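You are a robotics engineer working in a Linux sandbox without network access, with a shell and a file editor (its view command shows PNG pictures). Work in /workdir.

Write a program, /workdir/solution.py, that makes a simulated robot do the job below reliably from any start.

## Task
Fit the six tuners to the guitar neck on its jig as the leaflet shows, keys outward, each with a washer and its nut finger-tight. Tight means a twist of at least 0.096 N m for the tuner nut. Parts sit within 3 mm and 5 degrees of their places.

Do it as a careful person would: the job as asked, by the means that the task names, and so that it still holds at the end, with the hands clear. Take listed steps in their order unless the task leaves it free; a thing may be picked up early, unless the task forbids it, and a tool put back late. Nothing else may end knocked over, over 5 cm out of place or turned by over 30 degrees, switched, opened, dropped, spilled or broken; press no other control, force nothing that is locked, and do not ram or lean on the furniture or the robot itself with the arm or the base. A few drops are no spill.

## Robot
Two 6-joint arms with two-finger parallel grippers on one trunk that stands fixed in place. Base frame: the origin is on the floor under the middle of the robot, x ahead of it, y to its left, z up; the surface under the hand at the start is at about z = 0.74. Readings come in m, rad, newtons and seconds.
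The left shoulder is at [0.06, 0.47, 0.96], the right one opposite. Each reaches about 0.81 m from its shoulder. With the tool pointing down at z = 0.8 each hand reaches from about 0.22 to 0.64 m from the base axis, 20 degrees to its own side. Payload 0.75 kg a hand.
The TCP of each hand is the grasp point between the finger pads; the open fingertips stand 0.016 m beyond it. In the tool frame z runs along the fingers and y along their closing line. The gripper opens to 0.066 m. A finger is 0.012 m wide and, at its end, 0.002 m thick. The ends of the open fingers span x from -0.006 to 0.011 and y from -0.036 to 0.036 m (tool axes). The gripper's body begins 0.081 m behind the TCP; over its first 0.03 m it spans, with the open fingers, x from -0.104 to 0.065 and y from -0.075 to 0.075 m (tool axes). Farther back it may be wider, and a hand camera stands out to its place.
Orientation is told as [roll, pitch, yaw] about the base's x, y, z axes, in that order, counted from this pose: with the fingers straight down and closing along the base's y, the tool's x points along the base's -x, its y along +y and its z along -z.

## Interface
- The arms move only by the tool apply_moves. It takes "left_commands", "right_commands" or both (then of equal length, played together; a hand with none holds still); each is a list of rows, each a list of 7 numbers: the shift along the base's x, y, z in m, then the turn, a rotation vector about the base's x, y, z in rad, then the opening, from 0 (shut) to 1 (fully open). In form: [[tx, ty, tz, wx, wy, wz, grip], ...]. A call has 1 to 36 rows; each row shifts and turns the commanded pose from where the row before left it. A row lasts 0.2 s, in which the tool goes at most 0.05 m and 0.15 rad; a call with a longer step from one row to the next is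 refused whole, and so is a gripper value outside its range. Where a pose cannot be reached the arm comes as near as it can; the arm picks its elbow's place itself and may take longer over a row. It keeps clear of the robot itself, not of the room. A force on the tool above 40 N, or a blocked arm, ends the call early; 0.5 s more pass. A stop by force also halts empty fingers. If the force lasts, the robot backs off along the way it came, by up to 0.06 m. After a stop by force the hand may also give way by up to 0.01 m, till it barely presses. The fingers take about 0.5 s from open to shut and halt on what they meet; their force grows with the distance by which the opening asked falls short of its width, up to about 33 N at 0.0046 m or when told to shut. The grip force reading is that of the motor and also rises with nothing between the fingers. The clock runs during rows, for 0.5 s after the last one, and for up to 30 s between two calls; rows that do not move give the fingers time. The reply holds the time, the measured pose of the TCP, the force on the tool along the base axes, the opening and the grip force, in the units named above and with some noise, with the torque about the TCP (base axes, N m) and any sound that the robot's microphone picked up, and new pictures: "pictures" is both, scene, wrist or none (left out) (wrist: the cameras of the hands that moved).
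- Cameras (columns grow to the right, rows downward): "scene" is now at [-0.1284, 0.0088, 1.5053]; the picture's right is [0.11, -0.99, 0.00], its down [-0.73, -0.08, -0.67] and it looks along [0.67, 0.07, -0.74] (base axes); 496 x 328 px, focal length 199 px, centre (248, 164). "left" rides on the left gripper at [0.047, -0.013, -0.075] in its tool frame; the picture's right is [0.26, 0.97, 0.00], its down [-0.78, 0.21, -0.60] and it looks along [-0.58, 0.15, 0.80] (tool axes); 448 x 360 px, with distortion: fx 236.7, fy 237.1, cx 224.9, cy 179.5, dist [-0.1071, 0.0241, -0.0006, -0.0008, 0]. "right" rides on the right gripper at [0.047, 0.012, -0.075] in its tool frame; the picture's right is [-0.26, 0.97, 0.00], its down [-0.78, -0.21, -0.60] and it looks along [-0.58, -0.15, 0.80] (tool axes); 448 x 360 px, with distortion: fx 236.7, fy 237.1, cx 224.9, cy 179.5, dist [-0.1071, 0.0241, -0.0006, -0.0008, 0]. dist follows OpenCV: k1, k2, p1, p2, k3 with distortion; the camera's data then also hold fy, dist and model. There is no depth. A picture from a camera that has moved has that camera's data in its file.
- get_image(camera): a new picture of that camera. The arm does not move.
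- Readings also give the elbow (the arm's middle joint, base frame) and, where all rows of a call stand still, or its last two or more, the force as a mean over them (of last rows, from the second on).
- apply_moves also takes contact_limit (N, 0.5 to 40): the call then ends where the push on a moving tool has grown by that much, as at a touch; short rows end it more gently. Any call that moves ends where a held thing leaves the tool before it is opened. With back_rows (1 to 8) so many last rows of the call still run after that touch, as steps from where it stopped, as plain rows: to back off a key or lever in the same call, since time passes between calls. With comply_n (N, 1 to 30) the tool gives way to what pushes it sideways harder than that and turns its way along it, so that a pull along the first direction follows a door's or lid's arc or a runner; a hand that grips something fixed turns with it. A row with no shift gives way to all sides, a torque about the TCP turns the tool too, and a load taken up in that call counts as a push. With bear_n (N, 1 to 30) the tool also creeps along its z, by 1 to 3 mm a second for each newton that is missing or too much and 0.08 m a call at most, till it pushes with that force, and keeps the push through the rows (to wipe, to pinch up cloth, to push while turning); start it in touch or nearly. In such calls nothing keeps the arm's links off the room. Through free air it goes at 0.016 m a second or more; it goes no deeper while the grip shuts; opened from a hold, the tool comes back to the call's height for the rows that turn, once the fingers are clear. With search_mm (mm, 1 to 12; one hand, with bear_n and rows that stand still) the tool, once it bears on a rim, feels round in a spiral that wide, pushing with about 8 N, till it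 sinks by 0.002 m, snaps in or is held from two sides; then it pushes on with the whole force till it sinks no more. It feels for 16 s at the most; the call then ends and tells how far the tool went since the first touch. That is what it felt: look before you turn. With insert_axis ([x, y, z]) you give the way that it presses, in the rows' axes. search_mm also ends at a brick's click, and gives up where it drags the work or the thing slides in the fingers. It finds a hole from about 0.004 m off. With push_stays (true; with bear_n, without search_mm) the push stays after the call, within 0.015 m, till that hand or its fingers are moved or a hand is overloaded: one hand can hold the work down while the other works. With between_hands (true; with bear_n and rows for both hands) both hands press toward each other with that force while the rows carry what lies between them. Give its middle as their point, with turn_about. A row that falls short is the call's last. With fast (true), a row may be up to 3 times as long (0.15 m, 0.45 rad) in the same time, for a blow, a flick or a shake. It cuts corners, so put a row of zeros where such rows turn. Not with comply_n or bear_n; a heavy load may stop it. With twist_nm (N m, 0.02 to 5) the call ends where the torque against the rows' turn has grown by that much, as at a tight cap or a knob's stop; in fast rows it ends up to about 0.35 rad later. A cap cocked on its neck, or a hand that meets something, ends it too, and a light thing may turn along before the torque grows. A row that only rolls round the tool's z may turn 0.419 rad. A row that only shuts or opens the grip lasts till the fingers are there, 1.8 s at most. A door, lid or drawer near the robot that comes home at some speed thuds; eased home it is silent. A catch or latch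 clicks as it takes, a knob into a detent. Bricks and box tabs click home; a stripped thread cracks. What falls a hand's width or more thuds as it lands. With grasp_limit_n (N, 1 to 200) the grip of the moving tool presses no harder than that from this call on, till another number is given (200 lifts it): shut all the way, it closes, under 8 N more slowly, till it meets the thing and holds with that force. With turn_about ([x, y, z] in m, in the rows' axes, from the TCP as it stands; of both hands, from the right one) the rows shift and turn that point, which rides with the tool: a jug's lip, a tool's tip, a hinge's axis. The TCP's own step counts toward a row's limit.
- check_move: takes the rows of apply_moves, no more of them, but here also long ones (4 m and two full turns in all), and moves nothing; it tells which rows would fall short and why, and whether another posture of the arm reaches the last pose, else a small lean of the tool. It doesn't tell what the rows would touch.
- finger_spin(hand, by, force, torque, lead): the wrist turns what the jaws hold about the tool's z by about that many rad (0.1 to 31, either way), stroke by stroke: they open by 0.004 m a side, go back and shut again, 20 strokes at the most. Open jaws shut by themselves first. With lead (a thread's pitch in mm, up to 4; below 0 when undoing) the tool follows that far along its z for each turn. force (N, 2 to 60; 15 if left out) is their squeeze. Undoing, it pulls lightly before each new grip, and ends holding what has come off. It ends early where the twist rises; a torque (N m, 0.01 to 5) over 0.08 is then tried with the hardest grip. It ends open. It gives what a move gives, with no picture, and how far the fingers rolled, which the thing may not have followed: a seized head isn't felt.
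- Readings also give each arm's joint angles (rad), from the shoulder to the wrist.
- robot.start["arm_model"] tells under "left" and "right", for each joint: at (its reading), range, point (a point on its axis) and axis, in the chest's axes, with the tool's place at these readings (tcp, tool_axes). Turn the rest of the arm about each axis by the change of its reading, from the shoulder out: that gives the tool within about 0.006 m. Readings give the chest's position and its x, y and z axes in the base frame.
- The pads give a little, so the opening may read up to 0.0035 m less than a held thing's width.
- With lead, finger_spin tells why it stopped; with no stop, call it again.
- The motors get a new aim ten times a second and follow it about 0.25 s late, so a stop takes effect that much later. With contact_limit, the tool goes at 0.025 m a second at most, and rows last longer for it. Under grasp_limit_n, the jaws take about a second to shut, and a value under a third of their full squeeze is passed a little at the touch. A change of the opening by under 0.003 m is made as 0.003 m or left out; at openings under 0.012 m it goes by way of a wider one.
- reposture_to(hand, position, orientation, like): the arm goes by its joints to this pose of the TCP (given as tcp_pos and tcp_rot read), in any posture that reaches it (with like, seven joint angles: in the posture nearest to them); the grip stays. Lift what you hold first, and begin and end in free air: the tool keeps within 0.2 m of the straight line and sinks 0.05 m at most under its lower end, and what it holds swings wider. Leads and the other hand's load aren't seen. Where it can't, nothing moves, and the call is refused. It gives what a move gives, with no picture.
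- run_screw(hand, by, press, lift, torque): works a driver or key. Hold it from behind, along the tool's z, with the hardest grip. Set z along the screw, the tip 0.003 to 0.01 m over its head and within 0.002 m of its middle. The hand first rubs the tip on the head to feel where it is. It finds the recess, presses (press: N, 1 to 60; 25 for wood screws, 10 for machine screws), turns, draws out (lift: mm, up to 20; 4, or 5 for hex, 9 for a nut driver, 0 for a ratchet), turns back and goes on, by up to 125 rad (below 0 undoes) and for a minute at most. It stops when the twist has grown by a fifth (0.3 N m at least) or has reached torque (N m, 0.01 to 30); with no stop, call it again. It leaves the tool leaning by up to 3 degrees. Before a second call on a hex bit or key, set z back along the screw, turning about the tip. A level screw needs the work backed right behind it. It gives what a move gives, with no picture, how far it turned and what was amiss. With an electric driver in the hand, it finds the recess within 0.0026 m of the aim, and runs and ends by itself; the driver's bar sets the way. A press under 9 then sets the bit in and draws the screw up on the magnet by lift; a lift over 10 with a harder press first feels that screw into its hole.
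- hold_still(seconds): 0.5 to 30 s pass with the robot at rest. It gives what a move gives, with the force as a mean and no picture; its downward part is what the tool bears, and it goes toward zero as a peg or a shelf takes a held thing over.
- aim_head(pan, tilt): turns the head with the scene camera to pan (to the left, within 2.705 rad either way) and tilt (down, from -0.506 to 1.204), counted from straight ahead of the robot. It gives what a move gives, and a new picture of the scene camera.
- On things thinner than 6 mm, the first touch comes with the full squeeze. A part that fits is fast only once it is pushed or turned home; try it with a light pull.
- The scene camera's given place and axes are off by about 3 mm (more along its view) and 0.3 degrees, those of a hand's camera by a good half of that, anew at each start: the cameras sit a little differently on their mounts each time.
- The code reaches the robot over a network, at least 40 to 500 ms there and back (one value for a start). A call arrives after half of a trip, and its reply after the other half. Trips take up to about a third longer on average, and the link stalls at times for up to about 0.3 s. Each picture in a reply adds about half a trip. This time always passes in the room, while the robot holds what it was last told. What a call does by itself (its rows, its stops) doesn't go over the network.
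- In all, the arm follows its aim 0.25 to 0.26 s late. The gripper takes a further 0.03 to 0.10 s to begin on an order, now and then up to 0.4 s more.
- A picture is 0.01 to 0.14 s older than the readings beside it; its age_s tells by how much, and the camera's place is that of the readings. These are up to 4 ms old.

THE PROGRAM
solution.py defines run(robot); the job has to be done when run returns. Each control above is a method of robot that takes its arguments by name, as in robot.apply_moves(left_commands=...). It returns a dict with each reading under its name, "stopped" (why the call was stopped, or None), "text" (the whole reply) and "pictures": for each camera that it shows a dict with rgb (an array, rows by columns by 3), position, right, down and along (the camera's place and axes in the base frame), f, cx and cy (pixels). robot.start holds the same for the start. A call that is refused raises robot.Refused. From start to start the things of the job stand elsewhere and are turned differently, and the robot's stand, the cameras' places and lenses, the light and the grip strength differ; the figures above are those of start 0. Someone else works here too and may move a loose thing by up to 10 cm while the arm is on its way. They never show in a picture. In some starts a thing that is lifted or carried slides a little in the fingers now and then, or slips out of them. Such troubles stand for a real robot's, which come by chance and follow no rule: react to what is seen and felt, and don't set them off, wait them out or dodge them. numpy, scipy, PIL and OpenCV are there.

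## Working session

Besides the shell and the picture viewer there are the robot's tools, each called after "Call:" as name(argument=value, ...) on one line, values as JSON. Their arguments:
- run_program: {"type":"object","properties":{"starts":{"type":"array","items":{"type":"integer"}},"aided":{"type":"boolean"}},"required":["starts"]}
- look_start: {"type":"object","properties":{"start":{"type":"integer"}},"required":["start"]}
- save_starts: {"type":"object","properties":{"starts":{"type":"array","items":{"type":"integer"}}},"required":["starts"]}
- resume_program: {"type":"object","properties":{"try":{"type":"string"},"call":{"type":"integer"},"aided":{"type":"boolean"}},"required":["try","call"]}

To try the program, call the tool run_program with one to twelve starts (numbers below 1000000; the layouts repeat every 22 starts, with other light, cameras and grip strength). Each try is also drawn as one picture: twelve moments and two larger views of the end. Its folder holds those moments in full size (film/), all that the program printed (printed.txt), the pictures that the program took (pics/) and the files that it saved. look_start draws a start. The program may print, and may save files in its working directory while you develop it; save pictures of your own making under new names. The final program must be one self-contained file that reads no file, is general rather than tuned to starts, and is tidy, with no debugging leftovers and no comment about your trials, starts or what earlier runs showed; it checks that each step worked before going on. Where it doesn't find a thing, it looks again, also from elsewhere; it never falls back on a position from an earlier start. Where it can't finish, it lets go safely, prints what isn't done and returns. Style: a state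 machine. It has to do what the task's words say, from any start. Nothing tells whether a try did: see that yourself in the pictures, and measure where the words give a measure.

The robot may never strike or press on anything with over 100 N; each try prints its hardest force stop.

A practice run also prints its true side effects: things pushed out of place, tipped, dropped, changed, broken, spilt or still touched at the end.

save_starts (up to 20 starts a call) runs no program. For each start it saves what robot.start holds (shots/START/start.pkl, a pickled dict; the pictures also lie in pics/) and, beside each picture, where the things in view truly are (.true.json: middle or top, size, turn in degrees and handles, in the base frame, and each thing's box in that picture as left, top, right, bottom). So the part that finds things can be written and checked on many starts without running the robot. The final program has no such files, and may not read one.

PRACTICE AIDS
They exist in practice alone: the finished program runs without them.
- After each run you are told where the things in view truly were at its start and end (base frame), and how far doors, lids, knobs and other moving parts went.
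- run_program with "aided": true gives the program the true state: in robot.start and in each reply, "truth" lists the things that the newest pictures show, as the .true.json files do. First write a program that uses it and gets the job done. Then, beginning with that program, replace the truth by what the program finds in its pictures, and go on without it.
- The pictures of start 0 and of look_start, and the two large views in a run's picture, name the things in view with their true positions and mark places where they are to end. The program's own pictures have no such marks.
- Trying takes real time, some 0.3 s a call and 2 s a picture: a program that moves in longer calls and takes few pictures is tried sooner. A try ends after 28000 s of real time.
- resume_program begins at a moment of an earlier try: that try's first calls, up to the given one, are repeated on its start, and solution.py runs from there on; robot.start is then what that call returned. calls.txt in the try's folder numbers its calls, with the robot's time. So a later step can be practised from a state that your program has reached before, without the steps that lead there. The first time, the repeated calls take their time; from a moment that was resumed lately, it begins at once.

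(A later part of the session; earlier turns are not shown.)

```bash
cd /workdir/dev; cat src/74_rings.py src/76_nuts.py src/80_recover.py; cat devtail.py main.py x2.py x2a.py
```

```text
    # ------------------------------------------------------------ washers and nuts from the board to the posts

    def choose_ring(self):
        """Choose the next post, and a washer or nut for it."""
        room = self.room
        self.kind = kind = WASHER if len(room.washers) < 6 else NUT
        self.seat = self.farthest_seat(room.washers if kind is WASHER else room.nuts)
        pegs = room.full_pegs[kind.name]
        if not pegs:
            raise Trouble(f"no {kind.name} is left on the board")
        self.sight_board()
        self.peg = max(pegs, key=lambda k: norm(place(room.board, kind.pegs[k]) - self.right.shoulder))
        self.ring = room.board @ flat(kind.pegs[self.peg])
        return self.plan_ring

    def plan_ring(self):
        """Choose a hand and a lean that suit both places; the ring may turn about its axis on the way.

        An arm wavers most along its length, so the jaws should close across that.
        """
        kind = self.kind
        foot = self.room.seat(self.seat)[:3, 3]
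        picks = self.efforts(self.ring, kind.grips, kind.opening) + np.where(kind.leans < 0, 3, 1.5) * (kind.leans / 45) ** 2
        picks += [0.8 * np.abs((self.ring @ kind.grips)[:, :3, 1] @ unit(self.ring[:3, 3] - hand.shoulder)) for hand in self.hands]
        yaws = np.arange(0, 360, 10) * DEG
        plans = []
        for lean in RING_LEANS:
            grips = np.array([tips_at(np.zeros(3), yaw, lean * DEG) for yaw in yaws])
            drops = self.efforts(flat(foot + UP * BUSH_TOP), grips, kind.opening - 0.004)
            for hand, pick, drop in zip(self.hands, np.where(kind.leans == lean, picks, np.inf), drops):
                plans.append((pick.min() + drop.min(), hand, pick.argmin(), yaws[drop.argmin()], lean * DEG))
        cost, self.hand, grip, self.yaw, self.lean = min(plans, key=lambda plan: plan[0])
        if not np.isfinite(cost):
            raise Trouble(f"no hand can bring a {kind.name} to its post")
        self.grip = kind.grips[grip]
        trace("plan", kind.name, self.seat, self.hand.name, self.ring[:2, 3] * 1e3, "lean", self.lean / DEG, "yaws", round(heading(self.ring @ self.grip) / DEG), self.yaw / DEG, "cost %.2f" % cost)
        return self.pick_ring

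    def pick_ring(self):
        kind, hand = self.kind, self.take(self.hand)
        hand.grip = kind.opening / FULL_OPENING
        hand.travel(raised(self.ring @ self.grip, 0.016))
        fit = kind.locate(hand.look(), self.ring, 3.1 * MM)
        trace("near", fit.count, round(fit.share, 2), (fit.pose[:3, 3] - self.ring[:3, 3]) * 1e3, rotvec(fit.pose[:3, :3] @ self.ring[:3, :3].T) / DEG)
        if fit.share < 0.5:
            raise Trouble(f"a {kind.name} is not where it was seen")
        ring = flat(fit.pose[:3, 3], yaw_of(fit.pose if kind is NUT else self.ring))
        hand.go(raised(ring @ self.grip, 0.002), 0.007)
        for _ in range(3):
            n = self.robot.n
            hand.straddle(ring @ self.grip, kind.width, np.array([1.8, 0.5, 1.3]) * MM)
            hand.set_opening(kind.shut, grasp_limit_n=RING_GRIP)
            trace("  shut", self.robot.n - n, hand.error(ring @ self.grip, PAD) @ rot_z(heading(hand.pose)) * 1e3, "op %.1f" % (hand.opening * 1e3), [t['tilt'] for t in truths(self.robot, 'fibre washer') if norm(t['centre'][:2] - ring[:2, 3]) < 0.012])
            if kind.pinch + 0.0004 < hand.opening < kind.width + 0.0005:
                self.room.full_pegs[kind.name].remove(self.peg)
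                self.hold(ring, kind.pinch)
                self.held[1, 3] = 0
                hand.go(raised(hand.pose, 0.014), 0.004)
                return self.place_ring
            hand.set_opening(kind.opening)
        raise Trouble(f"a {kind.name} can't be gripped")

    def see_posts(self, view, seat):
        """The foot of a post where this picture has it."""
        fit = Fit(view, posts_outline, self.room.plate, spread(1, 0.4, 0.1, 0.3), (4, 3, 2, 1.5, 1.5))
        trace("  posts", fit.count, round(fit.share, 2), (place(fit.pose, SEATS[seat]) - place(self.room.plate, SEATS[seat])) * 1e3)
        return place(fit.pose, SEATS[seat] - UP * POCKET_DEPTH)

    def place_ring(self):
        """Line the ring up over its post, by pictures that show both, and let it down onto the bush."""
        kind, hand = self.kind, self.hand
        foot = self.room.seat(self.seat)[:3, 3]

        def bottom_at(height):
            return tool_at(foot + UP * (height + kind.thickness), attitude(self.yaw, self.lean), self.held[:3, 3])

        self.carry(bottom_at(POST_TOP + 0.008), CLEAR_LEVEL)
        hand.settle(bottom_at(POST_TOP + 0.006), self.held[:3, 3], across=3 * MM, height=2.5 * MM, angle=1.5 * DEG)
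        for height, across in ((POST_TOP + 0.002, 0.6), (BUSH_TOP + 0.003, 0.35 if kind is NUT else 0.6)):
            view = hand.look()
            guess = hand.pose @ self.held
            fit = kind.locate(view, guess, 1.6 * MM)
            if fit.share < 0.5:
                fit = best_fit(view, kind.outline, [T for z in (-2, 0, 2) for T in around(raised(guess, z * MM), 4.6 * MM)], spread(2, 2, 10, 5))
            trace("in hand", fit.count, round(fit.share, 2), place(inverse(hand.pose), fit.pose[:3, 3]) * 1e3 - self.held[:3, 3] * 1e3, rotvec(fit.pose[:3, :3] @ guess[:3, :3].T) / DEG)
            if fit.share > 0.5:
                self.held = inverse(hand.pose) @ fit.pose
            view.hide(place(hand.pose @ self.held, kind.body), 1)
            foot = self.see_posts(view, self.seat)
            ok = hand.settle(bottom_at(height), self.held[:3, 3], across * MM, 1.2 * MM, np.pi, 25)
            trace("  settled", ok, hand.error(bottom_at(height), self.held[:3, 3]) * 1e3)
            self.check_grip()
        if kind is NUT:
            height = self.lower(bottom_at(LOOSE_NUT_TOP - NUT_THICKNESS), 0.5 * MM, 5, 1.2 * MM)
            trace("  down to %.1f" % (height * 1e3), hand.error(bottom_at(LOOSE_NUT_TOP - NUT_THICKNESS), self.held[:3, 3]) * 1e3, "op %.1f" % (hand.opening * 1e3))
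        self.let_go(hand, kind.opening - 0.004, 0.02)
        if kind is WASHER:
            return self.check_washer
        self.room.nuts.append(self.seat)
        self.phase, self.nut_top = self.yaw, LOOSE_NUT_TOP
        return self.plan_strokes

    def check_washer(self):
        room, hand = self.room, self.hand
        hand.set_opening(0.045)
        view = hand.look()
        foot = self.see_posts(view, self.seat)
        view.hide(np.vstack([cylinder(BUSH_RADIUS, WASHER_TOP, BUSH_TOP), cylinder(POST_RADIUS, BUSH_TOP, POST_TOP)]) + foot, 1)
        fit = Fit(view, washer_outline, flat(foot + UP * WASHER_TOP), spread(0.5, 0.4, 0.5, 0.1), (3, 2, 1.5, 1.5))
        trace("washer", fit.count, round(fit.share, 2), (fit.pose[:3, 3] - foot) * 1e3, [(t['centre'], t['tilt']) for t in truths(self.robot, 'fibre washer') if norm(t['centre'][:2] - foot[:2]) < 0.02])
        if fit.share > 0.6 and norm(fit.pose[:3, 3] - foot - UP * WASHER_TOP) < 1.5 * MM:
            room.washers.append(self.seat)
            return self.next_step
        raise Trouble("a washer is not down on the headstock")

    # ------------------------------------------------------------ turning a nut down

    def plan_strokes(self):
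        """Choose the hand and lean that give long strokes well within the arm's range."""
        seat = self.room.seat(self.seat)
        shape, obstacles = Shape(STROKE_OPENING), self.room.obstacles(apart_from=seat)
        yaws = np.arange(0, 360, 5) * DEG
        plans = []
        for lean in np.array([0, -8, -15, -22, -28, -34, -39, -43, -47]) * DEG:
            poses = np.array([tips_at(place(seat, UP * LOWEST_TIPS), yaw, lean) for yaw in yaws])
            free = np.array([shape.clearance(T, obstacles) > 0.002 for T in poses])
            for hand in self.hands:
                margins = np.where(free, np.minimum(hand.margin(poses), hand.margin(raised(poses, 0.025))), -1)
                for flats in range(1, 6):
                    worst = np.min([np.roll(margins, -k) for k in range(12 * flats + 3)], axis=0)
                    if worst.max() > 0.01:
                        cost = 1 / flats + lean ** 2 + 0.05 / (0.03 + worst.max())
                        plans.append((cost, hand, lean, yaws[worst.argmax()], flats * FLAT + 10 * DEG))
        if not plans:
            raise Trouble("no hand can turn a nut")
        cost, self.hand, self.lean, self.yaw, self.span = min(plans, key=lambda plan: plan[0])
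        trace("strokes", self.hand.name, "lean", self.lean / DEG, "from", self.yaw / DEG, "span", self.span / DEG, "cost %.2f" % cost)
        self.foot, self.twist = seat[:3, 3], SNUG_TWIST
        hand = self.take(self.hand)
        hand.grip = 0.045 / FULL_OPENING
        hand.travel(self.stroke_pose(self.stroke_start(), 0.016))
        return self.check_nut

    def stroke_start(self):
        """The first yaw of the range at which the pads meet two flats."""
        return self.yaw + self.span - (self.yaw + self.span - self.phase) % FLAT

    def stroke_pose(self, yaw, lift=0.0):
        return tips_at(self.foot + UP * (max(self.nut_top - 0.0062, LOWEST_TIPS) + lift), yaw, self.lean)

    def arc(self, start, end, lifts, step=7.6 * DEG):
        count = int(abs(end - start) / step) + 1
        return [self.stroke_pose(start + (end - start) * k, np.interp(k, np.linspace(0, 1, len(lifts)), lifts))
                for k in np.arange(1, count + 1) / count]

    def check_nut(self):
        """See how far down its thread the nut is, and where its flats are."""
        room, hand = self.room, self.hand
        view = hand.look()
        self.foot = self.see_posts(view, self.seat)
        view.hide(cylinder(POST_RADIUS, LOOSE_NUT_TOP, POST_TOP) + self.foot, 1)
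        nut = flat(self.foot, self.phase + FLAT / 2)
        guesses = [raised(nut, top) for top in steps(TIGHT_NUT_TOP, LOOSE_NUT_TOP, 1.3 * MM)]
        if self.nut_top == LOOSE_NUT_TOP:
            guesses += around(guesses[-1], 1.6 * MM)
        fit = best_fit(view, nut_outline, [T @ flat((0, 0, 0), yaw * DEG) for T in guesses for yaw in (0, -20, 20)], spread(0.4, 1, 1.5, 8))
        trace("nut", fit.count, round(fit.share, 2), (fit.pose[:3, 3] - self.foot) * 1e3, rotvec(fit.pose[:3, :3] @ nut[:3, :3].T) / DEG, "expected %.1f" % (self.nut_top * 1e3), [(t['centre'], t['tilt']) for t in truths(self.robot, 'tuner nut') if norm(t['centre'][:2] - self.foot[:2]) < 0.02])
        if fit.share < 0.45:
            raise Trouble("a nut is not on its post")
        top, self.phase = fit.pose[2, 3] - self.foot[2], yaw_of(fit.pose) - FLAT / 2
        if abs(top - self.nut_top) > 1.2 * MM:
            self.nut_top = top
        if self.twist is None and top < TIGHT_NUT_TOP + 1.2 * MM:
            room.tight.append(self.seat)
            return self.next_step
        self.twist = SNUG_TWIST
        hand.grip = STROKE_OPENING / FULL_OPENING
        hand.follow(self.arc(self.hand_yaw(), self.stroke_start(), [0.016, 0.006]))
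        return self.grip_nut

    def hand_yaw(self):
        middle = self.yaw + self.span / 2
        return middle + wrap(heading(self.hand.pose) - middle)

    def grip_nut(self):
        """Shut gently on two flats, so that a fingertip that is too low does the washer no harm."""
        hand, goal = self.hand, self.stroke_pose(self.stroke_start())
        n = self.robot.n
        ok = hand.settle(goal, PAD, across=1.3 * MM, height=0.7 * MM if self.nut_top < 0.0375 else 1.5 * MM, angle=4 * DEG)
        self.anchor = hand.pose
        hand.set_opening(0, grasp_limit_n=8)
        trace("top %.2f" % (self.nut_top * 1e3), "yaw %.0f" % (self.hand_yaw() / DEG), ok, self.robot.n - n, hand.error(goal, PAD) * 1e3, "op %.1f" % (hand.opening * 1e3))
        if abs(hand.opening - NUT_WIDTH) < 0.001:
            return self.turn_nut
        return self.leave_nut

    def turn_nut(self):
        """One clockwise stroke, bit by bit where the thread nears its end.

        The first rise of the twist is followed by a slow, harder stroke that must end the same way.
        """
        hand, start, snug = self.hand, self.stroke_start(), self.twist == TIGHT_TWIST
        end = max(self.yaw, start - 28 * DEG) if snug else self.yaw
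        press = -np.interp(self.nut_top, [0.036, 0.039], [0, 0.002])
        path = [self.anchor] + self.arc(start, end, [press, press, press, 0], (2.5 if snug else 7.6) * DEG)
        free_turns = (self.nut_top - TIGHT_NUT_TOP) / THREAD_PITCH - 0.6
        count = len(path) if snug else max(int(free_turns * 360 / 7.6), 4)
        resisted = False
        while len(path) > 1 and not resisted:
            stopped = hand.follow(path[1:count + 1], since=path[0], twist_nm=self.twist, grasp_limit_n=STROKE_GRIP)["stopped"]
            path, count = path[min(count, len(path) - 1):], 4
            resisted = stopped or hand.opening > NUT_WIDTH or apart(hand.pose, path[0]) > 0.006
        self.phase = self.hand_yaw()
        self.nut_top -= (start - self.phase) / (2 * np.pi) * THREAD_PITCH
        trace("     turned %.0f" % ((start - self.phase) / DEG), hand.error(path[0], PAD) * 1e3, "op %.1f" % (hand.opening * 1e3), hand.reply[hand.name + "_moment"][2], [(t['centre'][2], t['yaw']) for t in truths(self.robot, 'tuner nut') if norm(t['centre'][:2] - self.foot[:2]) < 0.02])
        if snug and resisted:
            self.twist = None
            return self.leave_nut
        if self.nut_top < TIGHT_NUT_TOP - 1.5 * THREAD_PITCH:
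            return self.leave_nut
        if resisted or (snug and start - end > 25 * DEG):
            self.twist = TIGHT_TWIST if resisted else SNUG_TWIST
        hand.set_opening(STROKE_OPENING)
        hand.follow(self.arc(self.phase, self.stroke_start(), [0.003, 0.003, 0.001]), since=None if stopped else path[0])
        return self.grip_nut

    def leave_nut(self):
        hand = self.hand
        hand.set_opening(STROKE_OPENING)
        hand.go(self.stroke_pose(self.hand_yaw(), 0.016), 0.008)
        hand.set_opening(0.045)
        return self.check_nut

    # ------------------------------------------------------------ when a step fails

    def recover(self):
        self.setbacks += 1
        for hand in self.hands:
            self.let_go(hand, max(hand.opening + 0.012, 0.03), 0.04)
        return self.next_step if self.setbacks < 4 else self.finish




# ---- development only
import pickle, time, sys, os, traceback
np.set_printoptions(suppress=True, linewidth=200, precision=2, legacy='1.25')
CAP=[2200,25]
class Logged:
    def __init__(s, robot, base=0):
        s.r = robot; s.start = robot.start; s.Refused = robot.Refused; s.log = [('start', {}, robot.start)]; s.last=robot.start; s.base=base; s.stops=0
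    @property
    def n(s): return s.base+len(s.log)-1
    def __getattr__(s, n):
        if n.startswith('__'): raise AttributeError(n)
        def f(**k):
            if len(s.log)>CAP[0] or s.stops>CAP[1]: raise KeyboardInterrupt('cap')
            o = getattr(s.r, n)(**k); s.log.append((n, k, o))
            if 'time' in o: s.last=o
            if o.get('stopped') and 'torque' not in o['stopped']: s.stops+=1
            if o.get('stopped'): print('   [%d] %s stopped: %s' % (s.n, n, o['stopped'][:130]))
            extra=[l[:170] for l in o.get('text','').split('\n') if any(w in l for w in ('sound','heard','click','thud','crack','left the','out of reach'))]
            if extra: print('   [%d]' % s.n, extra)
            return o
        return f
    def save(s, n='log.pkl'): pickle.dump(s.log, open(n, 'wb'))
VIEWS=[]
trace=print
_look=Hand.look
def look(self):
    v=_look(self); v.n=len(self.robot.log)-1
    VIEWS.append(dict(n=v.n,hand=self.name,pose=v.pose,tool=v.tool,joints=v.joints,opening=v.opening,tag=TAG[0])); return v
Hand.look=look
TAG=[None]
class _P(pickle.Pickler):
    def persistent_id(s,o):
        if isinstance(o,Logged): return 'robot'
class _U(pickle.Unpickler):
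    def persistent_load(s,i): return s.robot
    def find_class(s,m,n):
        return globals()[n] if n in globals() and isinstance(globals()[n],type) and globals()[n].__module__==Job.__module__ else super().find_class(m,n)
def plain(o):
    if isinstance(o,Logged): return ('@robot',)
    if isinstance(o,Hand): return ('@hand',o.name)
    if isinstance(o,Ring): return ('@ring',o.name)
    if type(o) in (list,tuple): return type(o)(plain(x) for x in o)
    if type(o) is dict: return {k:plain(x) for k,x in o.items()}
    if type(o).__module__==Job.__module__: return ('@obj',type(o).__name__,plain(vars(o)))
    return o
def unplain(o,job):
    if type(o) is tuple and o and isinstance(o[0],str):
        if o[0]=='@robot': return job.robot
        if o[0]=='@ring': return WASHER if o[1]=='washer' else NUT
        if o[0]=='@hand': return job.H[o[1]]
        if o[0]=='@obj': x=globals()[o[1]].__new__(globals()[o[1]]); vars(x).update(unplain(o[2],job)); return x
    if type(o) in (list,tuple): return type(o)(unplain(x,job) for x in o)
    if type(o) is dict: return {k:unplain(x,job) for k,x in o.items()}
    return o
def checkpoint(job,name):
    os.makedirs('ck',exist_ok=True)
    hands={h.name:plain({k:v for k,v in vars(h).items() if k!='reply'}) for h in job.hands}
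    pickle.dump((name,hands,plain({k:v for k,v in vars(job).items() if k not in ('H','trouble')})),open('ck/%d.pkl'%job.robot.n,'wb'))
def restore(robot,blob):
    name,hands,state=pickle.loads(blob); job=Job.__new__(Job); job.robot=robot; job.H={h:Hand.__new__(Hand) for h in hands}
    for h in hands: vars(job.H[h]).update(unplain(hands[h],job))
    vars(job).update(unplain(state,job)); return job,name
RESUMES=[]
STOP_AT=None
def truths(robot,name):
    for e in robot.log[::-1]:
        if e[2].get('truth'): return [t for t in e[2]['truth'] if t['name']==name]
    return []
def dev(f):
    def run(robot):
        def off(r):
            hs=pickle.loads(r[1])[1]
            return sum(abs(hs[h]['joints'][k]-robot.start[h+'_joint angles'][j]) for h in hs for k,j in ((1,1),(2,3)))
        RESUME=min(RESUMES,key=off) if len(RESUMES)>1 else RESUMES[0] if RESUMES else None
        robot=Logged(robot,RESUME[0] if RESUME else 0)
        out=sys.stdout; sys.stdout=open('out.txt','w',buffering=1)
        try:
            if RESUME: job,name=restore(robot,RESUME[1])
            else: job,name=Job(robot),'find_things'
            f(job,name)
        except BaseException:
            traceback.print_exc(file=sys.stdout)
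        finally: robot.save(); pickle.dump(VIEWS,open('views.pkl','wb'))
    return run
def drive(job,name,until=None):
    state=getattr(job,name)
    while state and state.__name__!=until:
        TAG[0]=state.__name__; checkpoint(job,state.__name__); print('== %s [%d]'%(state.__name__,job.robot.n))
        try: state=state()
        except (Trouble,job.robot.Refused) as t:
            print('!! TROUBLE',type(t).__name__,t,'[%d]'%job.robot.n); job.trouble=t; state=job.recover
    if state: checkpoint(job,state.__name__); print('== %s [%d] (held)'%(state.__name__,job.robot.n))
@dev
def run(job,name):
    drive(job,name)
CAP[0]=600
REC=[]
def near(self,p):
    t=[t for t in truths(self.robot,'tuner') if norm(np.array(t['centre'][:2])-p[:2])<0.03]
    t=min(t,key=lambda t:norm(np.array(t['centre'][:2])-p[:2])) if t else None
    return (t['tilt'],t['yaw'],round(t['foot_top_z'][0]*1e3),round(t['foot_top_z'][1]*1e3)) if t else (np.nan,)*4
def log(self,tag):
    hand,foot=self.hand,self.held[:3,3]; T=hand.pose@self.held; seat=self.room.seat(self.seat)
    self.rec.append((tag,self.robot.n,-hand.error(self.goal, foot)*1e3*np.r_[np.sign(self.inward[:2]),1],rotvec((T@inverse(seat))[:3,:3])/DEG,near(self,place(T,[0.0145,0,0])),hand.joints.copy()))
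    if tag=='end':
        g=[k for k,G in enumerate(TUNER_GRIPS) if np.allclose(G,self.grip)][0]
        REC.append(dict(seat=self.seat,hand=hand.name,par=(TUNER_LEANS[g],TUNER_AZIMUTHS[g]),rec=self.rec,rim=getattr(self,'rim',0))); pickle.dump(REC,open('rec.pkl','wb'))
Job.log=log
@dev
def run(job,name):
    drive(job,name,'find_neck')
from pre2 import *
import re
n=ok=0
for d in sorted(glob.glob('/workdir/runs/%s_*'%sys.argv[1])):
    txt=open(d+'/out.txt').read()
    try: R=pickle.load(open(d+'/rec.pkl','rb'))
    except: R=[]
    print('#',d[-7:],txt.strip().split('\n')[-1][:60],[l[:90] for l in txt.split('\n') if 'TROUBLE' in l or 'stopped' in l][:4])
    blocks=re.split(r'== seat_tuner',txt)[1:]; blocks=[b for b in blocks if '== right_tuner' in b or '== withdraw_tuner' in b]
    for r,b in zip(R,blocks):
        m=re.search(r'truth \[\((\d+), \[([\d.]+).*\nsits (.*)',b); good=bool(m) and int(m.group(1))<=1 and float(m.group(2))<0.7525; acc=bool(m) and 'withdraw' not in b
        n+=1; ok+=good
        if good and acc and len(sys.argv)<3: continue
        s=re.search('sunk (.*)',b)
        print(r['hand'][0],r['seat'],'%d/%d'%r['par'],' | '.join((tag[0] if tag!='push' else '')+'%.1f,%.1f,%.1f t%.0f'%(*p,t[0]) for tag,_,p,rv,t,q in r['rec'][2:-1]),'y%.0f f%.0f'%r['rec'][-1][4][1:3],'sunk',s and s.group(1),m and m.groups(),'OK' if good and acc else 'FALSE' if good!=acc else 'XX')
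print(ok,'of',n)
```

```bash
cd /workdir/dev; python3 x2a.py 051 all | cut -c1-330 | head -80
```

```text
# _start0 == find_neck [514] (held) []
r 0 30/240 p-6.6,-5.8,3.2 t8 | -5.4,-3.6,0.4 t8 | -3.0,-1.6,0.1 t8 | -2.0,1.5,-0.2 t9 | 0.4,2.2,-0.2 t11 | 1.0,3.8,0.5 t14 | 1.7,4.9,1.8 t17 | 3.1,7.4,2.5 t23 y92 f754 sunk None None XX
r 0 30/240 p-7.8,-6.0,5.0 t6 | -6.2,-4.4,0.5 t6 | -5.6,-3.6,0.8 t6 | -6.4,-1.0,0.6 t6 | -4.3,-3.8,0.3 t6 | -4.3,-0.9,0.5 t6 | -1.0,-3.2,0.3 t6 | -1.7,1.5,0.1 t6 | -0.6,2.0,-2.3 t6 | p-0.4,2.1,-2.1 t7 | w-0.3,2.9,-1.6 t9 | u-0.4,2.8,-2.9 t4 y89 f752 sunk 3.5 ('0', '0.752', '87 0.72 [-0.4  -0.09 -0.14] 0.73') OK
r 2 22/240 p-6.5,-4.9,4.6 t7 | -4.1,-2.6,2.1 t7 | -0.7,0.5,-1.1 t7 | -0.1,1.9,-0.2 t10 | 0.6,3.1,0.6 t13 | 1.2,4.5,1.6 t16 | 1.3,4.8,1.8 t16 | p1.6,5.2,2.2 t17 | w2.2,6.6,2.8 t20 | u2.6,8.1,2.8 t15 y87 f760 sunk -2.9 None XX
r 2 22/240 p-10.8,-6.3,7.3 t6 | -8.9,-3.9,3.8 t5 | -6.4,-1.3,-0.7 t6 | -7.2,0.8,-0.6 t6 | -4.8,0.5,-0.7 t6 | -3.5,0.9,-0.7 t6 | -1.2,0.7,-3.3 t6 | -1.3,1.1,-3.2 t7 | p-1.3,1.1,-3.2 t7 | w-1.2,1.8,-2.6 t9 | u-0.9,2.0,-4.3 t4 y89 f752 sunk 3.6 ('0', '0.752', '95 0.76 [-0.13 -0.37 -0.18] 0.85') OK
r 1 -24/230 p-8.2,-8.2,8.1 t6 | -4.7,-5.9,3.2 t5 | -1.5,-3.4,0.0 t6 | -2.8,0.9,-0.1 t6 | 1.6,0.6,-0.8 t6 | 1.1,2.0,-1.7 t6 | 1.6,2.1,-1.6 t7 | p1.7,2.1,-1.7 t7 | w2.2,2.8,-0.4 t10 | u2.5,3.0,-3.1 t5 y-90 f751 sunk 3.0 ('0', '0.752', '85 0.68 [-0.35 -0.51  0.05] 1.47') OK
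r 4 22/260 p-6.6,-5.7,5.5 t16 | -4.7,-3.5,2.9 t16 | -1.5,0.1,-1.6 t16 | -3.9,7.4,-2.2 t17 | -2.3,6.5,-1.7 t17 | -1.1,13.6,-1.7 t17 y84 f756 sunk None None XX
r 4 22/190 p-7.3,-5.3,5.0 t8 | -5.5,-3.3,3.7 t8 | -1.4,-0.9,-0.0 t8 | 0.2,2.0,-1.4 t8 | 0.2,2.6,0.3 t9 | p3.6,3.6,1.1 t11 | w4.7,3.7,1.0 t10 | u6.7,5.7,-0.6 t4 y89 f757 sunk 0.6 None XX
r 4 22/230 p-6.7,-4.9,4.5 t8 | -3.3,-4.4,2.2 t8 | -0.8,-1.4,-0.3 t8 | -0.4,1.5,-1.5 t9 | -0.3,2.0,-1.0 t10 | p0.0,2.1,-0.7 t11 | w1.1,3.0,-0.2 t15 | u1.5,3.5,-1.1 t8 y91 f757 sunk 0.1 None XX
r 4 22/260 p-11.3,-2.7,6.9 t6 | -8.8,0.9,2.0 t6 | -7.1,1.5,1.1 t7 | -6.5,1.5,1.0 t7 | -3.1,0.0,0.4 t7 | -1.8,1.3,0.9 t7 | -0.5,1.4,-1.7 t7 | p-0.3,1.5,-1.6 t8 | w-0.5,2.0,-1.1 t9 | u-0.2,2.2,-2.9 t3 y90 f752 sunk 3.9 ('0', '0.752', '84 0.76 [-0.34 -0.34 -0.06] 0.97') OK
r 3 12/90 p-7.0,-5.6,4.0 t5 | -4.7,-2.7,-0.3 t5 | -3.2,-0.7,-0.6 t6 | -3.1,0.9,-0.5 t6 | -1.1,1.1,-2.5 t6 | -0.7,1.3,-2.3 t7 | p-0.7,1.3,-2.1 t7 | w-0.8,2.5,-1.7 t9 | u-1.0,2.3,-3.5 t5 y-92 f753 sunk 2.9 ('0', '0.752', '80 0.67 [ 0.37 -0.11 -0.03] 0.47') OK
r 5 -12/230 p-6.2,-2.0,4.0 t7 | -4.1,-1.4,3.3 t6 | -0.6,1.3,-0.1 t6 | 1.4,1.6,-1.0 t6 | 2.1,2.0,-0.6 t7 | p2.7,2.3,0.9 t7 | w3.1,2.8,1.2 t8 | u4.3,5.0,0.2 t2 y-90 f756 sunk -0.9 None XX
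r 5 -12/260 p-8.6,-6.2,5.4 t5 | -7.2,-3.8,3.3 t5 | -5.0,-1.0,0.2 t5 | -5.8,2.5,0.5 t6 | -0.0,-1.6,-0.2 t5 | 0.8,2.3,-1.4 t6 | 1.5,2.6,-1.2 t6 | p1.6,2.7,-0.9 t7 | w1.5,2.9,-0.2 t8 | u1.5,3.4,-1.9 t4 y-90 f753 sunk 2.1 ('0', '0.752', '89 0.7 [-0.5  -0.51  0.05] 1.55') OK
# start10 == find_neck [261] (held) []
l 0 12/270 p-7.8,-7.0,5.6 t5 | -5.9,-5.1,3.4 t5 | -2.0,-1.9,-0.2 t4 | 0.8,-2.5,-0.2 t5 | 0.7,2.1,-1.7 t5 | 0.7,1.8,-2.0 t6 | p0.8,1.9,-2.1 t6 | w1.3,2.6,-1.9 t7 | u0.9,2.5,-3.4 t2 y89 f752 sunk 3.2 ('0', '0.752', '90 0.78 [-0.44  0.31 -0.13] 0.96') OK
l 1 -24/220 p-8.0,-8.5,6.1 t6 | -5.9,-7.8,6.3 t6 | -2.8,-6.6,4.2 t6 | 1.1,-5.5,-0.1 t6 | -0.5,-0.4,-0.9 t6 | -0.0,-0.9,-3.5 t7 | p-0.2,-0.9,-4.3 t7 | w-0.6,-1.0,-4.3 t7 | u0.3,-0.6,-5.4 t1 y-91 f752 sunk 5.3 ('0', '0.752', '76 0.6 [-0.67 -0.32  0.12] 1.4') OK
r 2 30/250 p-3.8,-8.5,3.7 t5 | -3.0,-5.7,-0.3 t5 | -1.7,-4.3,-0.3 t5 | -5.6,0.5,-0.0 t5 | 1.2,-0.3,-1.3 t5 | 2.1,1.2,-3.0 t6 | 2.3,1.2,-2.5 t8 | p2.7,2.1,-2.3 t9 | w2.8,3.1,-1.9 t11 | u3.4,3.4,-2.4 t7 y89 f754 sunk 2.1 ('0', '0.752', '90 0.78 [-0.56 -0.28 -0.05] 0.92') OK
r 3 -24/250 p-4.8,-8.1,4.8 t7 | -3.0,-6.2,0.9 t7 | -1.7,-4.9,1.1 t7 | -6.0,-0.4,1.2 t7 | 0.8,-0.9,0.8 t7 | 0.4,1.4,-1.4 t7 | 0.5,0.7,-1.5 t8 | p0.6,0.9,-1.5 t8 | w0.9,1.3,-1.4 t9 | u1.1,1.5,-2.9 t2 y-91 f752 sunk 4.0 ('0', '0.752', '85 0.66 [-0.35 -0.68  0.01] 1.48') OK
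r 4 22/250 p-6.1,-9.1,6.9 t6 | -3.5,-6.2,1.1 t5 | -1.3,-3.7,-0.5 t6 | -4.8,0.6,-0.1 t6 | 1.8,-2.0,-0.5 t6 | 0.8,0.6,-0.8 t6 | 1.9,0.6,-2.8 t6 | p1.9,0.9,-3.0 t7 | w1.8,1.6,-2.7 t8 | u2.2,1.8,-4.0 t4 y89 f752 sunk 3.6 ('0', '0.752', '84 0.72 [-0.14 -0.19 -0.04] 0.87') OK
l 5 0/230 p-6.3,-8.3,4.8 t6 | -4.7,-6.1,2.7 t6 | -2.0,-2.7,-0.5 t6 | 0.2,-3.1,-0.6 t6 | -0.2,0.0,-1.7 t6 | 0.3,-0.2,-2.0 t7 | p0.3,-0.2,-2.1 t7 | w0.2,-0.1,-2.1 t7 | u0.5,0.3,-4.4 t2 y-90 f751 sunk 3.8 ('0', '0.752', '92 0.73 [-0.92  0.45  0.18] 0.64') OK
# start11 == find_neck [516] (held) []
r 0 12/260 p-7.4,-10.0,6.9 t5 | -6.0,-8.0,4.5 t5 | -2.8,-3.5,-2.1 t5 | -4.1,0.2,-2.6 t5 | 0.9,0.5,-4.5 t5 | 0.9,0.8,-3.8 t7 | p1.0,1.2,-3.8 t8 | w1.1,1.8,-3.5 t10 | u1.7,2.6,-5.8 t7 y90 f752 sunk 3.2 ('0', '0.752', '85 0.75 [-0.33  0.08 -0.16] 0.55') OK
r 1 12/100 p-5.3,-8.6,5.9 t5 | -3.4,-6.4,2.7 t5 | -1.4,-3.4,-1.4 t5 | -3.8,-0.1,-1.1 t6 | 1.5,-0.2,-2.8 t6 | 1.3,0.5,-3.0 t7 | p1.1,0.7,-3.0 t7 | w1.1,1.4,-3.1 t9 | u1.3,1.6,-4.6 t5 y-92 f752 sunk 3.2 ('0', '0.752', '81 0.68 [ 0.28  0.14 -0.03] 0.43') OK
r 2 -12/100 p-7.8,-8.5,7.9 t6 | -6.4,-6.3,5.2 t5 | -3.1,-1.6,-1.5 t5 | -3.2,-1.1,-0.8 t7 | -0.3,-0.9,-1.5 t7 | -0.0,-0.7,-0.5 t7 | p0.0,0.5,0.0 t7 | w0.9,2.6,-0.0 t7 | u0.6,4.1,-1.2 t3 y87 f755 sunk -0.3 None XX
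r 2 12/260 p-5.2,-7.0,4.2 t7 | -3.6,-5.2,2.0 t7 | -1.4,-1.7,-1.3 t7 | -1.1,-0.1,-1.6 t7 | 1.0,0.2,-1.9 t8 | 1.1,-0.0,-1.5 t8 | p1.1,0.2,-1.4 t8 | w1.8,1.3,-0.2 t8 | u2.7,3.0,-1.9 t1 y90 f757 sunk 0.3 None XX
r 2 -12/130 p-8.3,-9.2,8.7 t6 | -6.1,-6.2,4.2 t6 | -4.0,-2.3,-1.4 t6 | -4.0,-2.2,-0.9 t7 | 0.0,-1.8,-2.0 t7 | 0.2,-1.8,-1.9 t8 | p0.2,-1.9,-1.8 t8 | w-0.3,-1.7,-1.9 t9 | u0.1,-1.2,-4.5 t4 y90 f751 sunk 3.2 ('0', '0.752', '95 0.75 [-0.23 -0.21 -0.13] 1.47') OK
r 4 0/130 p-7.8,-7.8,5.7 t10 | -5.2,-5.7,3.1 t9 | -2.1,-3.0,-0.5 t9 | -1.4,-2.9,-0.7 t10 | 1.2,-2.4,-0.8 t10 | 1.3,-2.5,-0.7 t10 | p1.2,-2.2,-0.6 t10 | w1.2,-2.3,-0.3 t10 | u1.2,-2.3,-1.5 t6 y89 f753 sunk 0.8 None XX
r 4 0/100 p-6.1,-6.3,3.3 t6 | -3.5,-3.5,-1.0 t6 | -1.7,-1.6,-1.9 t6 | -1.1,-1.0,-2.2 t8 | -0.2,-0.6,-1.8 t8 | p-0.1,-0.7,-1.6 t8 | w0.0,-0.5,-1.0 t9 | u0.2,0.1,-2.0 t3 y88 f755 sunk 0.1 None XX
r 4 12/260 p-4.5,-6.0,3.5 t6 | -2.5,-3.3,0.8 t6 | 0.5,-0.0,-2.0 t6 | 1.5,-0.0,-1.0 t7 | 1.8,1.0,-0.7 t9 | p2.1,1.2,-0.3 t11 | w2.1,1.8,0.1 t12 | u4.0,3.8,-0.5 t7 y91 f758 sunk -0.6 None XX
r 4 -24/110 p-8.5,-9.0,8.4 t11 | -6.9,-6.2,5.8 t11 | -4.6,-1.9,0.0 t11 | -6.8,3.0,0.4 t11 | -2.3,1.4,0.1 t11 | -4.4,4.9,0.7 t11 | 0.1,3.5,0.2 t11 | -3.0,7.0,1.1 t11 | 0.1,6.4,0.8 t11 | -3.3,10.9,1.5 t11 | 0.6,10.5,1.4 t11 y91 f755 sunk None None XX
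r 4 0/130 p-7.9,-8.8,7.0 t5 | -6.4,-7.4,5.4 t5 | -3.3,-3.7,-0.9 t5 | -3.0,-1.2,-1.7 t6 | 0.4,-2.0,-2.4 t6 | 0.2,-1.4,-3.5 t6 | p0.2,-1.2,-3.6 t7 | w0.2,-1.0,-3.5 t7 | u0.4,-0.8,-5.6 t2 y89 f752 sunk 3.9 ('0', '0.752', '109 0.87 [-0.1  -0.34 -0.09] 1.29') OK
r 3 12/100 p-6.4,-7.9,5.7 t6 | -4.2,-5.7,3.0 t6 | -1.3,-1.7,-1.1 t6 | -1.9,0.0,-1.1 t7 | 1.4,0.3,-2.0 t7 | 1.3,0.5,-1.8 t8 | p1.1,0.6,-1.7 t8 | w0.8,1.9,-1.9 t10 | u1.3,2.0,-3.3 t6 y-92 f753 sunk 2.2 ('0', '0.752', '97 0.77 [ 0.61  0.05 -0.05] 0.43') OK
r 5 38/80 p-6.1,-6.9,4.7 t9 | -3.2,-5.5,1.3 t9 | -0.9,-3.5,-2.7 t9 | -0.7,-2.9,-2.6 t9 | -0.8,-3.2,-3.0 t9 | p1.0,-2.6,-3.0 t9 | w1.1,-2.8,-3.2 t8 | u2.4,-2.7,-3.4 t1 y-89 f756 sunk 0.7 None XX
r 5 12/130 p-7.0,-8.0,5.8 t6 | -6.1,-7.0,4.8 t6 | -3.1,-2.5,-0.2 t5 | -3.5,0.8,-1.5 t6 | 0.8,0.5,-2.7 t6 | 1.0,0.6,-2.8 t7 | p1.0,0.7,-2.7 t7 | w0.9,1.1,-3.3 t8 | u1.4,1.3,-4.2 t3 y-91 f753 sunk 2.7 ('0', '0.752', '81 0.62 [ 0.35 -0.02  0.  ] 0.48') OK
# start13 == find_neck [372] (held) []
l 0 22/130 p-7.1,-5.7,4.4 t5 | -6.6,-3.8,0.7 t5 | -5.0,-2.8,-0.3 t6 | 2.0,-7.6,-0.4 t6 | -3.5,0.4,-0.2 t6 | -0.1,-0.9,-0.6 t6 | 0.3,0.7,-0.5 t6 | 2.6,0.5,-2.4 t6 | 2.4,0.5,-1.9 t6 | p2.4,0.4,-2.5 t6 | w3.2,1.2,-2.6 t9 | u3.3,1.7,-3.5 t6 y88 f752 sunk 3.2 ('0', '0.752', '102 0.79 [-0.5  -0.13 -0.01] 0.7') OK
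r 2 38/240 p-6.9,-5.7,0.9 t6 | -4.7,-5.0,-0.3 t6 | -3.8,-3.3,-0.5 t7 | -6.8,1.6,-0.5 t7 | -1.0,-3.0,-0.5 t7 | -4.0,2.6,-0.8 t6 | -0.8,-0.7,-0.4 t7 | -1.6,4.1,-1.5 t6 | -0.8,3.8,-1.4 t7 | p-0.6,4.4,-1.0 t7 | w-0.3,5.1,-0.2 t7 | u-0.8,6.1,-0.4 t2 y86 f756 sunk -0.1 None XX
r 2 38/210 p-7.0,-4.8,2.8 t8 | -4.6,-3.8,-0.6 t8 | -3.2,-2.5,-0.9 t9 | -7.5,3.5,-0.3 t9 | -0.3,-2.6,-1.1 t9 | -1.4,0.8,-1.7 t9 | -0.6,0.5,-1.3 t9 | p-0.3,2.6,-2.3 t9 | w0.4,3.4,-2.4 t11 | u1.7,4.2,-3.3 t8 y89 f754 sunk 2.5 ('0', '0.752', '88 0.77 [-0.7  -0.22 -0.06] 0.89') OK
l 1 -24/190 p-7.8,-6.6,5.2 t6 | -6.6,-5.4,3.9 t6 | -5.1,-4.9,4.2 t6 | 1.6,-10.2,3.5 t6 | 0.2,-6.2,2.5 t6 | 0.9,-5.7,2.5 t6 | p1.2,-5.6,2.1 t6 | w1.1,-4.2,1.8 t6 | u1.1,-3.7,2.8 t5 y-90 f755 sunk 0.7 None XX
l 1 -24/190 p-6.6,-8.7,6.5 t4 | -4.8,-7.4,3.2 t4 | -3.6,-6.5,3.0 t4 | 1.7,-9.5,2.2 t4 | 1.0,-5.3,1.9 t5 | 1.7,-4.2,2.0 t5 | 1.6,-1.4,-0.3 t5 | 1.9,-1.2,0.2 t5 | p1.9,-1.4,-0.3 t5 | w2.3,-1.2,0.0 t6 | u2.5,-1.4,-1.2 t1 y-91 f752 sunk 3.4 ('0', '0.752', '98 0.79 [-0.54 -0.09  0.09] 1.42') OK
r 4 30/240 p-8.0,-6.5,5.8 t6 | -6.2,-4.7,0.7 t6 | -4.5,-2.9,0.3 t6 | -6.2,2.1,0.5 t6 | -1.0,0.8,-0.4 t6 | 0.1,2.0,-1.5 t6 | 0.2,2.2,-1.8 t8 | p0.5,2.4,-1.6 t9 | w0.5,3.0,-1.6 t11 | u0.7,3.2,-2.2 t7 y90 f752 sunk 2.5 ('0', '0.752', '78 0.69 [-0.59 -0.39  0.03] 0.51') OK
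r 3 30/70 p-7.9,-7.7,6.6 t5 | -5.0,-4.9,0.0 t5 | -3.3,-3.1,-0.7 t5 | -5.6,1.5,-0.6 t6 | -0.2,1.3,-2.8 t5 | 0.0,2.0,-2.7 t6 | p0.1,2.3,-2.5 t7 | w0.4,3.5,-2.6 t11 | u0.5,3.6,-3.3 t7 y-91 f751 sunk 2.7 ('0', '0.752', '89 0.7 [-0.11 -0.46 -0.02] 0.49') OK
r 5 -24/190 p-5.2,-5.7,1.7 t7 | -4.2,-4.9,0.4 t7 | -3.1,-4.0,0.5 t7 | -4.6,0.6,0.8 t7 | 1.6,-2.9,-0.0 t7 | 1.4,0.7,-1.7 t7 | 1.6,0.7,-1.5 t8 | p2.1,0.7,-1.3 t9 | w2.7,1.2,-1.2 t11 | u3.7,1.0,-2.2 t6 y-91 f752 sunk 2.7 ('0', '0.752', '80 0.77 [-0.21  0.17  0.04] 1.13') OK
# start19 == finish [521] ['!! TROUBLE Trouble no tuner can be reached [505]', '!! TROUBLE Trouble no tuner can be reached [509]', '!! TROUBLE Trouble no tuner can be reached [513]', '!! TROUBLE Trouble no tuner can be reached [517]']
l 0 12/170 p-7.7,-8.4,7.5 t5 | -5.1,-5.2,2.8 t4 | -1.7,-2.0,-2.0 t5 | 1.2,-2.1,-4.1 t6 | 1.8,-1.7,-3.9 t7 | p2.2,-1.5,-3.9 t9 | w3.4,-1.7,-3.8 t12 | u4.5,-1.1,-5.1 t8 y90 f752 sunk 1.1 None XX
l 0 0/110 p-4.9,-7.2,5.7 t5 | -3.9,-6.2,5.2 t5 | -0.8,-2.7,-0.5 t4 | 1.6,-1.2,-3.5 t5 | 1.7,-0.6,-4.5 t5 | p1.7,-0.7,-4.5 t5 | w1.8,-0.1,-3.9 t8 | u2.2,0.6,-5.0 t3 y90 f752 sunk 1.5 None XX
l 0 12/170 p-6.8,-9.1,5.0 t6 | -4.6,-6.2,1.8 t6 | -1.3,-3.1,-1.5 t6 | 1.3,-2.0,-2.3 t7 | 1.8,-1.2,-2.0 t8 | p2.1,-1.1,-1.6 t9 | w3.3,-1.2,-1.5 t12 | u4.6,-0.7,-2.8 t8 y90 f754 sunk 0.7 None XX
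r 0 30/260 p-6.0,-7.6,4.5 t8 | -4.1,-5.0,0.4 t8 | -3.1,-3.5,0.0 t8 | -6.7,0.5,0.2 t8 | -1.2,-0.6,-0.8 t8 | -0.8,0.4,-0.1 t8 | p-0.9,0.3,0.0 t9 | w-0.7,0.9,0.6 t10 | u-0.5,2.1,-0.6 t5 y90 f758 sunk 0.6 None XX
l 0 0/110 p-5.2,-7.4,6.7 t5 | -3.4,-5.5,6.2 t5 | 0.0,-2.2,-0.3 t4 | 1.5,-1.2,-2.9 t5 | 1.8,-0.0,-3.8 t5 | p1.9,0.2,-3.7 t7 | w2.4,1.5,-3.0 t10 | u2.4,1.3,-5.3 t5 y90 f752 sunk 2.3 ('0', '0.752', '98 0.78 [ 0.18  0.1  -0.09] 1.13') OK
r 1 -24/230 p-6.1,-6.8,3.4 t10 | -5.2,-3.6,0.8 t10 | -3.5,-0.7,-0.8 t10 | -4.8,2.3,-0.4 t11 | 1.4,1.0,-1.6 t11 | 1.3,2.3,-1.9 t11 | p2.3,3.0,-1.0 t14 | w3.2,4.1,-0.6 t17 | u4.2,4.8,-1.3 t12 y-88 f753 sunk 0.5 None XX
r 1 -24/260 p-3.6,-7.3,4.2 t8 | -2.5,-4.7,0.6 t8 | -1.0,-1.4,-0.3 t8 | -0.6,1.5,-1.0 t8 | -0.2,3.5,-2.1 t9 | -0.0,5.6,-1.5 t13 | 0.8,7.2,-0.6 t18 y-88 f749 sunk None None XX
l 1 -24/210 p-7.2,-7.1,6.1 t8 | -4.8,-4.8,4.2 t8 | -0.2,-2.4,1.6 t8 | 6.3,-3.1,1.4 t8 | 4.9,2.9,1.3 t8 | 12.7,-1.3,1.4 t8 y-92 f752 sunk None None XX
r 1 -24/230 p-4.6,-6.3,3.7 t5 | -2.4,-3.4,-0.9 t5 | -1.0,-2.0,-0.9 t6 | -3.7,1.9,-1.0 t6 | 0.8,1.6,-2.5 t6 | 0.9,1.9,-2.8 t7 | p1.1,2.1,-2.7 t8 | w1.9,3.0,-2.5 t11 | u2.3,3.5,-3.7 t7 y-89 f750 sunk 2.7 ('0', '0.752', '88 0.81 [-0.07 -0.73  0.08] 1.5') OK
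r 2 22/260 p-8.2,-8.4,7.6 t5 | -5.8,-5.2,1.5 t4 | -4.7,-3.2,0.2 t5 | -5.7,0.1,0.4 t5 | -1.0,-0.3,-2.1 t5 | -1.0,0.1,-1.7 t6 | p-1.0,0.3,-1.9 t7 | w-0.4,2.5,-1.7 t11 | u-0.2,3.0,-2.6 t7 y90 f752 sunk 2.8 ('0', '0.752', '88 0.74 [-0.35 -0.34 -0.03] 0.82') OK
r 4 12/260 p-6.9,-7.9,5.2 t5 | -4.1,-5.2,0.7 t5 | -2.7,-4.0,0.7 t5 | -6.1,0.5,0.9 t6 | -0.8,0.1,-1.0 t5 | -0.8,0.4,-2.0 t6 | p-0.7,0.4,-2.2 t6 | w-0.2,1.4,-1.8 t9 | u-1.2,1.7,-2.9 t5 y90 f752 sunk 3.6 ('0', '0.752', '89 0.79 [ 0.14 -0.16 -0.  ] 1.01') OK
r 3 12/100 p-5.1,-7.3,3.5 t5 | -3.5,-5.4,0.2 t5 | -2.1,-3.4,0.0 t6 | -1.7,-0.7,-1.2 t5 | -1.2,-0.0,-2.5 t6 | p-1.1,0.4,-1.9 t7 | w-1.3,1.6,-1.8 t10 | u-1.2,1.8,-2.0 t5 y-92 f755 sunk 0.7 None XX
r 3 -12/260 p-5.2,-7.7,5.1 t5 | -3.4,-4.5,-0.7 t5 | -1.9,-2.4,-1.1 t6 | -0.9,0.5,-1.2 t6 | 0.1,2.0,-3.4 t6 | -0.0,2.4,-3.3 t7 | p-0.0,2.7,-3.2 t8 | w0.3,3.7,-2.8 t11 | u0.6,4.5,-3.6 t8 y-90 f753 sunk 2.4 ('0', '0.752', '86 0.68 [ 0.07 -0.15  0.08] 1.25') OK
# _start2 KeyboardInterrupt: cap []
l 0 12/250 p-8.6,-5.8,4.8 t6 | -6.8,-4.6,3.3 t6 | -4.1,-2.4,1.4 t6 | -1.1,-4.6,1.4 t6 | -1.8,0.8,0.5 t6 | -1.1,0.6,-0.4 t7 | p-1.0,0.5,-0.8 t7 | w-0.9,0.4,-0.7 t7 | u-1.1,0.5,-2.1 t2 y88 f752 sunk 3.5 ('0', '0.752', '111 0.85 [-0.33  0.15 -0.19] 0.68') OK
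l 1 -24/230 p-8.0,-6.8,5.8 t5 | -5.7,-5.0,3.7 t5 | -0.5,-2.1,-1.5 t5 | 0.3,-2.3,-3.0 t6 | 0.3,-1.9,-3.0 t6 | p0.4,-1.9,-2.9 t6 | w0.4,-2.1,-2.6 t7 | u0.5,-2.0,-4.4 t1 y-90 f752 sunk 1.4 None XX
l 1 -24/230 p-7.7,-8.6,6.8 t6 | -6.1,-6.1,6.8 t5 | -2.7,-3.3,2.9 t5 | 2.6,-3.5,1.0 t5 | 2.2,1.7,0.8 t5 | 2.9,2.0,0.8 t6 | p4.3,2.3,1.0 t5 | w5.5,3.5,0.9 t5 | u6.7,4.2,-0.2 t2 y-90 f756 sunk 1.2 None XX
l 1 -24/200 p-6.9,-5.2,4.5 t8 | -5.7,-3.7,3.7 t8 | -3.8,-1.9,3.6 t8 | -3.1,-2.0,3.3 t8 | -2.6,2.6,3.5 t8 | -2.8,2.9,3.2 t8 | p0.3,4.4,3.2 t8 | w1.5,5.0,3.4 t8 | u2.7,6.4,3.0 t6 y-90 f759 sunk 0.5 None XX
l 1 -24/170 p-6.9,-5.7,5.1 t5 | -4.9,-4.3,1.8 t5 | -4.9,-4.6,1.6 t6 | -4.8,-4.9,1.6 t6 | -4.7,-4.9,1.5 t6 | -4.3,-5.0,1.4 t6 | -4.2,-5.0,1.4 t6 | -3.3,-4.8,1.3 t6 | -3.3,-4.7,1.3 t6 | -2.5,-5.0,1.3 t6 | -2.4,-4.8,1.3 t6 | -1.1,-5.3,1.4 t6 | -0.9,-5.3,1.3 t6 | p-1.0,-5.4,1.4 t6 | w1.1,-4.7,0.3 t7 | u1.0,-4.6,1.5 t3 y-92 f758 sunk
l 1 -24/200 p-6.0,-6.4,5.3 t7 | -5.4,-4.5,4.5 t6 | -3.4,-2.5,2.6 t6 | -2.9,-2.8,1.9 t7 | -2.2,-0.4,2.3 t6 | -3.0,-0.7,2.0 t7 | p-2.6,-0.9,1.9 t7 | w-1.4,-1.7,1.6 t8 | u-1.4,-1.2,1.8 t0 y-88 f756 sunk 0.5 None XX
l 1 -24/230 p-6.5,-4.4,3.4 t5 | -4.8,-2.5,1.0 t5 | -1.8,-2.0,-0.1 t6 | 0.3,-2.1,-1.3 t6 | 0.5,-1.6,-1.4 t6 | p0.5,-1.7,-1.2 t7 | w0.5,-1.4,0.8 t7 | u0.5,-2.0,-2.3 t1 y-89 f752 sunk 1.0 None XX
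l 1 -24/170 p-6.8,-6.3,6.7 t5 | -4.6,-4.7,3.6 t5 | -3.7,-3.8,2.4 t5 | -3.5,-3.8,2.3 t5 | -3.2,-3.6,2.2 t5 | -2.8,-3.8,2.1 t5 | -2.3,-3.5,2.1 t6 | 0.3,-3.6,1.0 t6 | 0.0,-3.1,0.6 t6 | p-0.1,-2.8,0.5 t6 | w-0.3,-2.5,0.1 t7 | u-0.8,-1.8,2.2 t5 y-88 f758 sunk 0.1 None XX
l 1 30/70 p-8.2,-6.4,5.3 t6 | -6.3,-5.4,5.7 t5 | -2.3,-3.5,1.5 t5 | -2.1,-3.2,1.9 t6 | -1.6,-0.1,0.9 t5 | -1.5,-0.1,0.6 t6 | p-1.5,-0.1,0.6 t6 | w-1.3,-0.5,0.5 t6 | u-2.0,-0.5,-2.5 t1 y-92 f752 sunk 4.0 ('0', '0.752', '71 0.7 [0.03 0.03 0.08] 1.19') OK
r 2 38/250 p-5.7,-6.4,-2.1 t4 | -4.0,-5.2,-2.2 t4 | -2.6,-2.7,-2.9 t4 | -2.5,-1.2,-3.2 t4 | -0.5,-1.5,-3.5 t4 | 0.1,-0.8,-3.2 t4 | p0.3,0.8,-2.7 t4 | w0.5,2.2,-2.6 t4 | u-0.2,3.4,-3.8 t5 y88 f754 sunk 0.6 None XX
r 2 38/220 p-5.2,-7.7,2.6 t6 | -5.8,-4.2,-1.2 t6 | -3.0,-3.1,-3.1 t7 | -2.3,-3.0,-2.8 t7 | 1.4,-2.9,-2.7 t7 | 1.3,-2.6,-3.4 t8 | p1.6,-2.3,-2.7 t9 | w2.3,-1.7,-1.3 t9 | u2.3,0.5,-2.9 t1 y90 f758 sunk 0.1 None XX
l 2 -12/260 p-6.6,-5.8,3.7 t6 | -3.9,-3.3,0.6 t6 | -2.4,-1.5,-0.9 t6 | 3.2,-4.8,-1.1 t7 | 1.8,0.1,-0.5 t6 | 7.3,-2.1,-0.7 t7 | 5.6,3.6,-0.7 t6 y88 f756 sunk None None XX
l 2 -12/230 p-5.2,-5.0,2.0 t5 | -4.0,-3.0,1.2 t5 | -2.4,0.5,-0.6 t5 | -2.2,0.9,-0.5 t6 | -2.2,1.5,0.1 t7 | p-2.2,1.3,0.2 t7 | w-2.4,1.5,0.6 t7 | u-2.3,1.4,-1.2 t2 y90 f754 sunk 0.6 None XX
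l 2 12/110 p-7.7,-7.4,4.4 t8 | -5.6,-5.2,2.0 t8 | -3.7,-2.9,0.4 t8 | -0.7,-2.2,-0.7 t8 | -0.5,-1.0,-0.5 t9 | p-0.3,-0.0,0.0 t11 | w-0.2,0.6,0.4 t12 | u0.4,0.9,-0.1 t7 y90 f756 sunk -0.3 None XX
31 of 66
```

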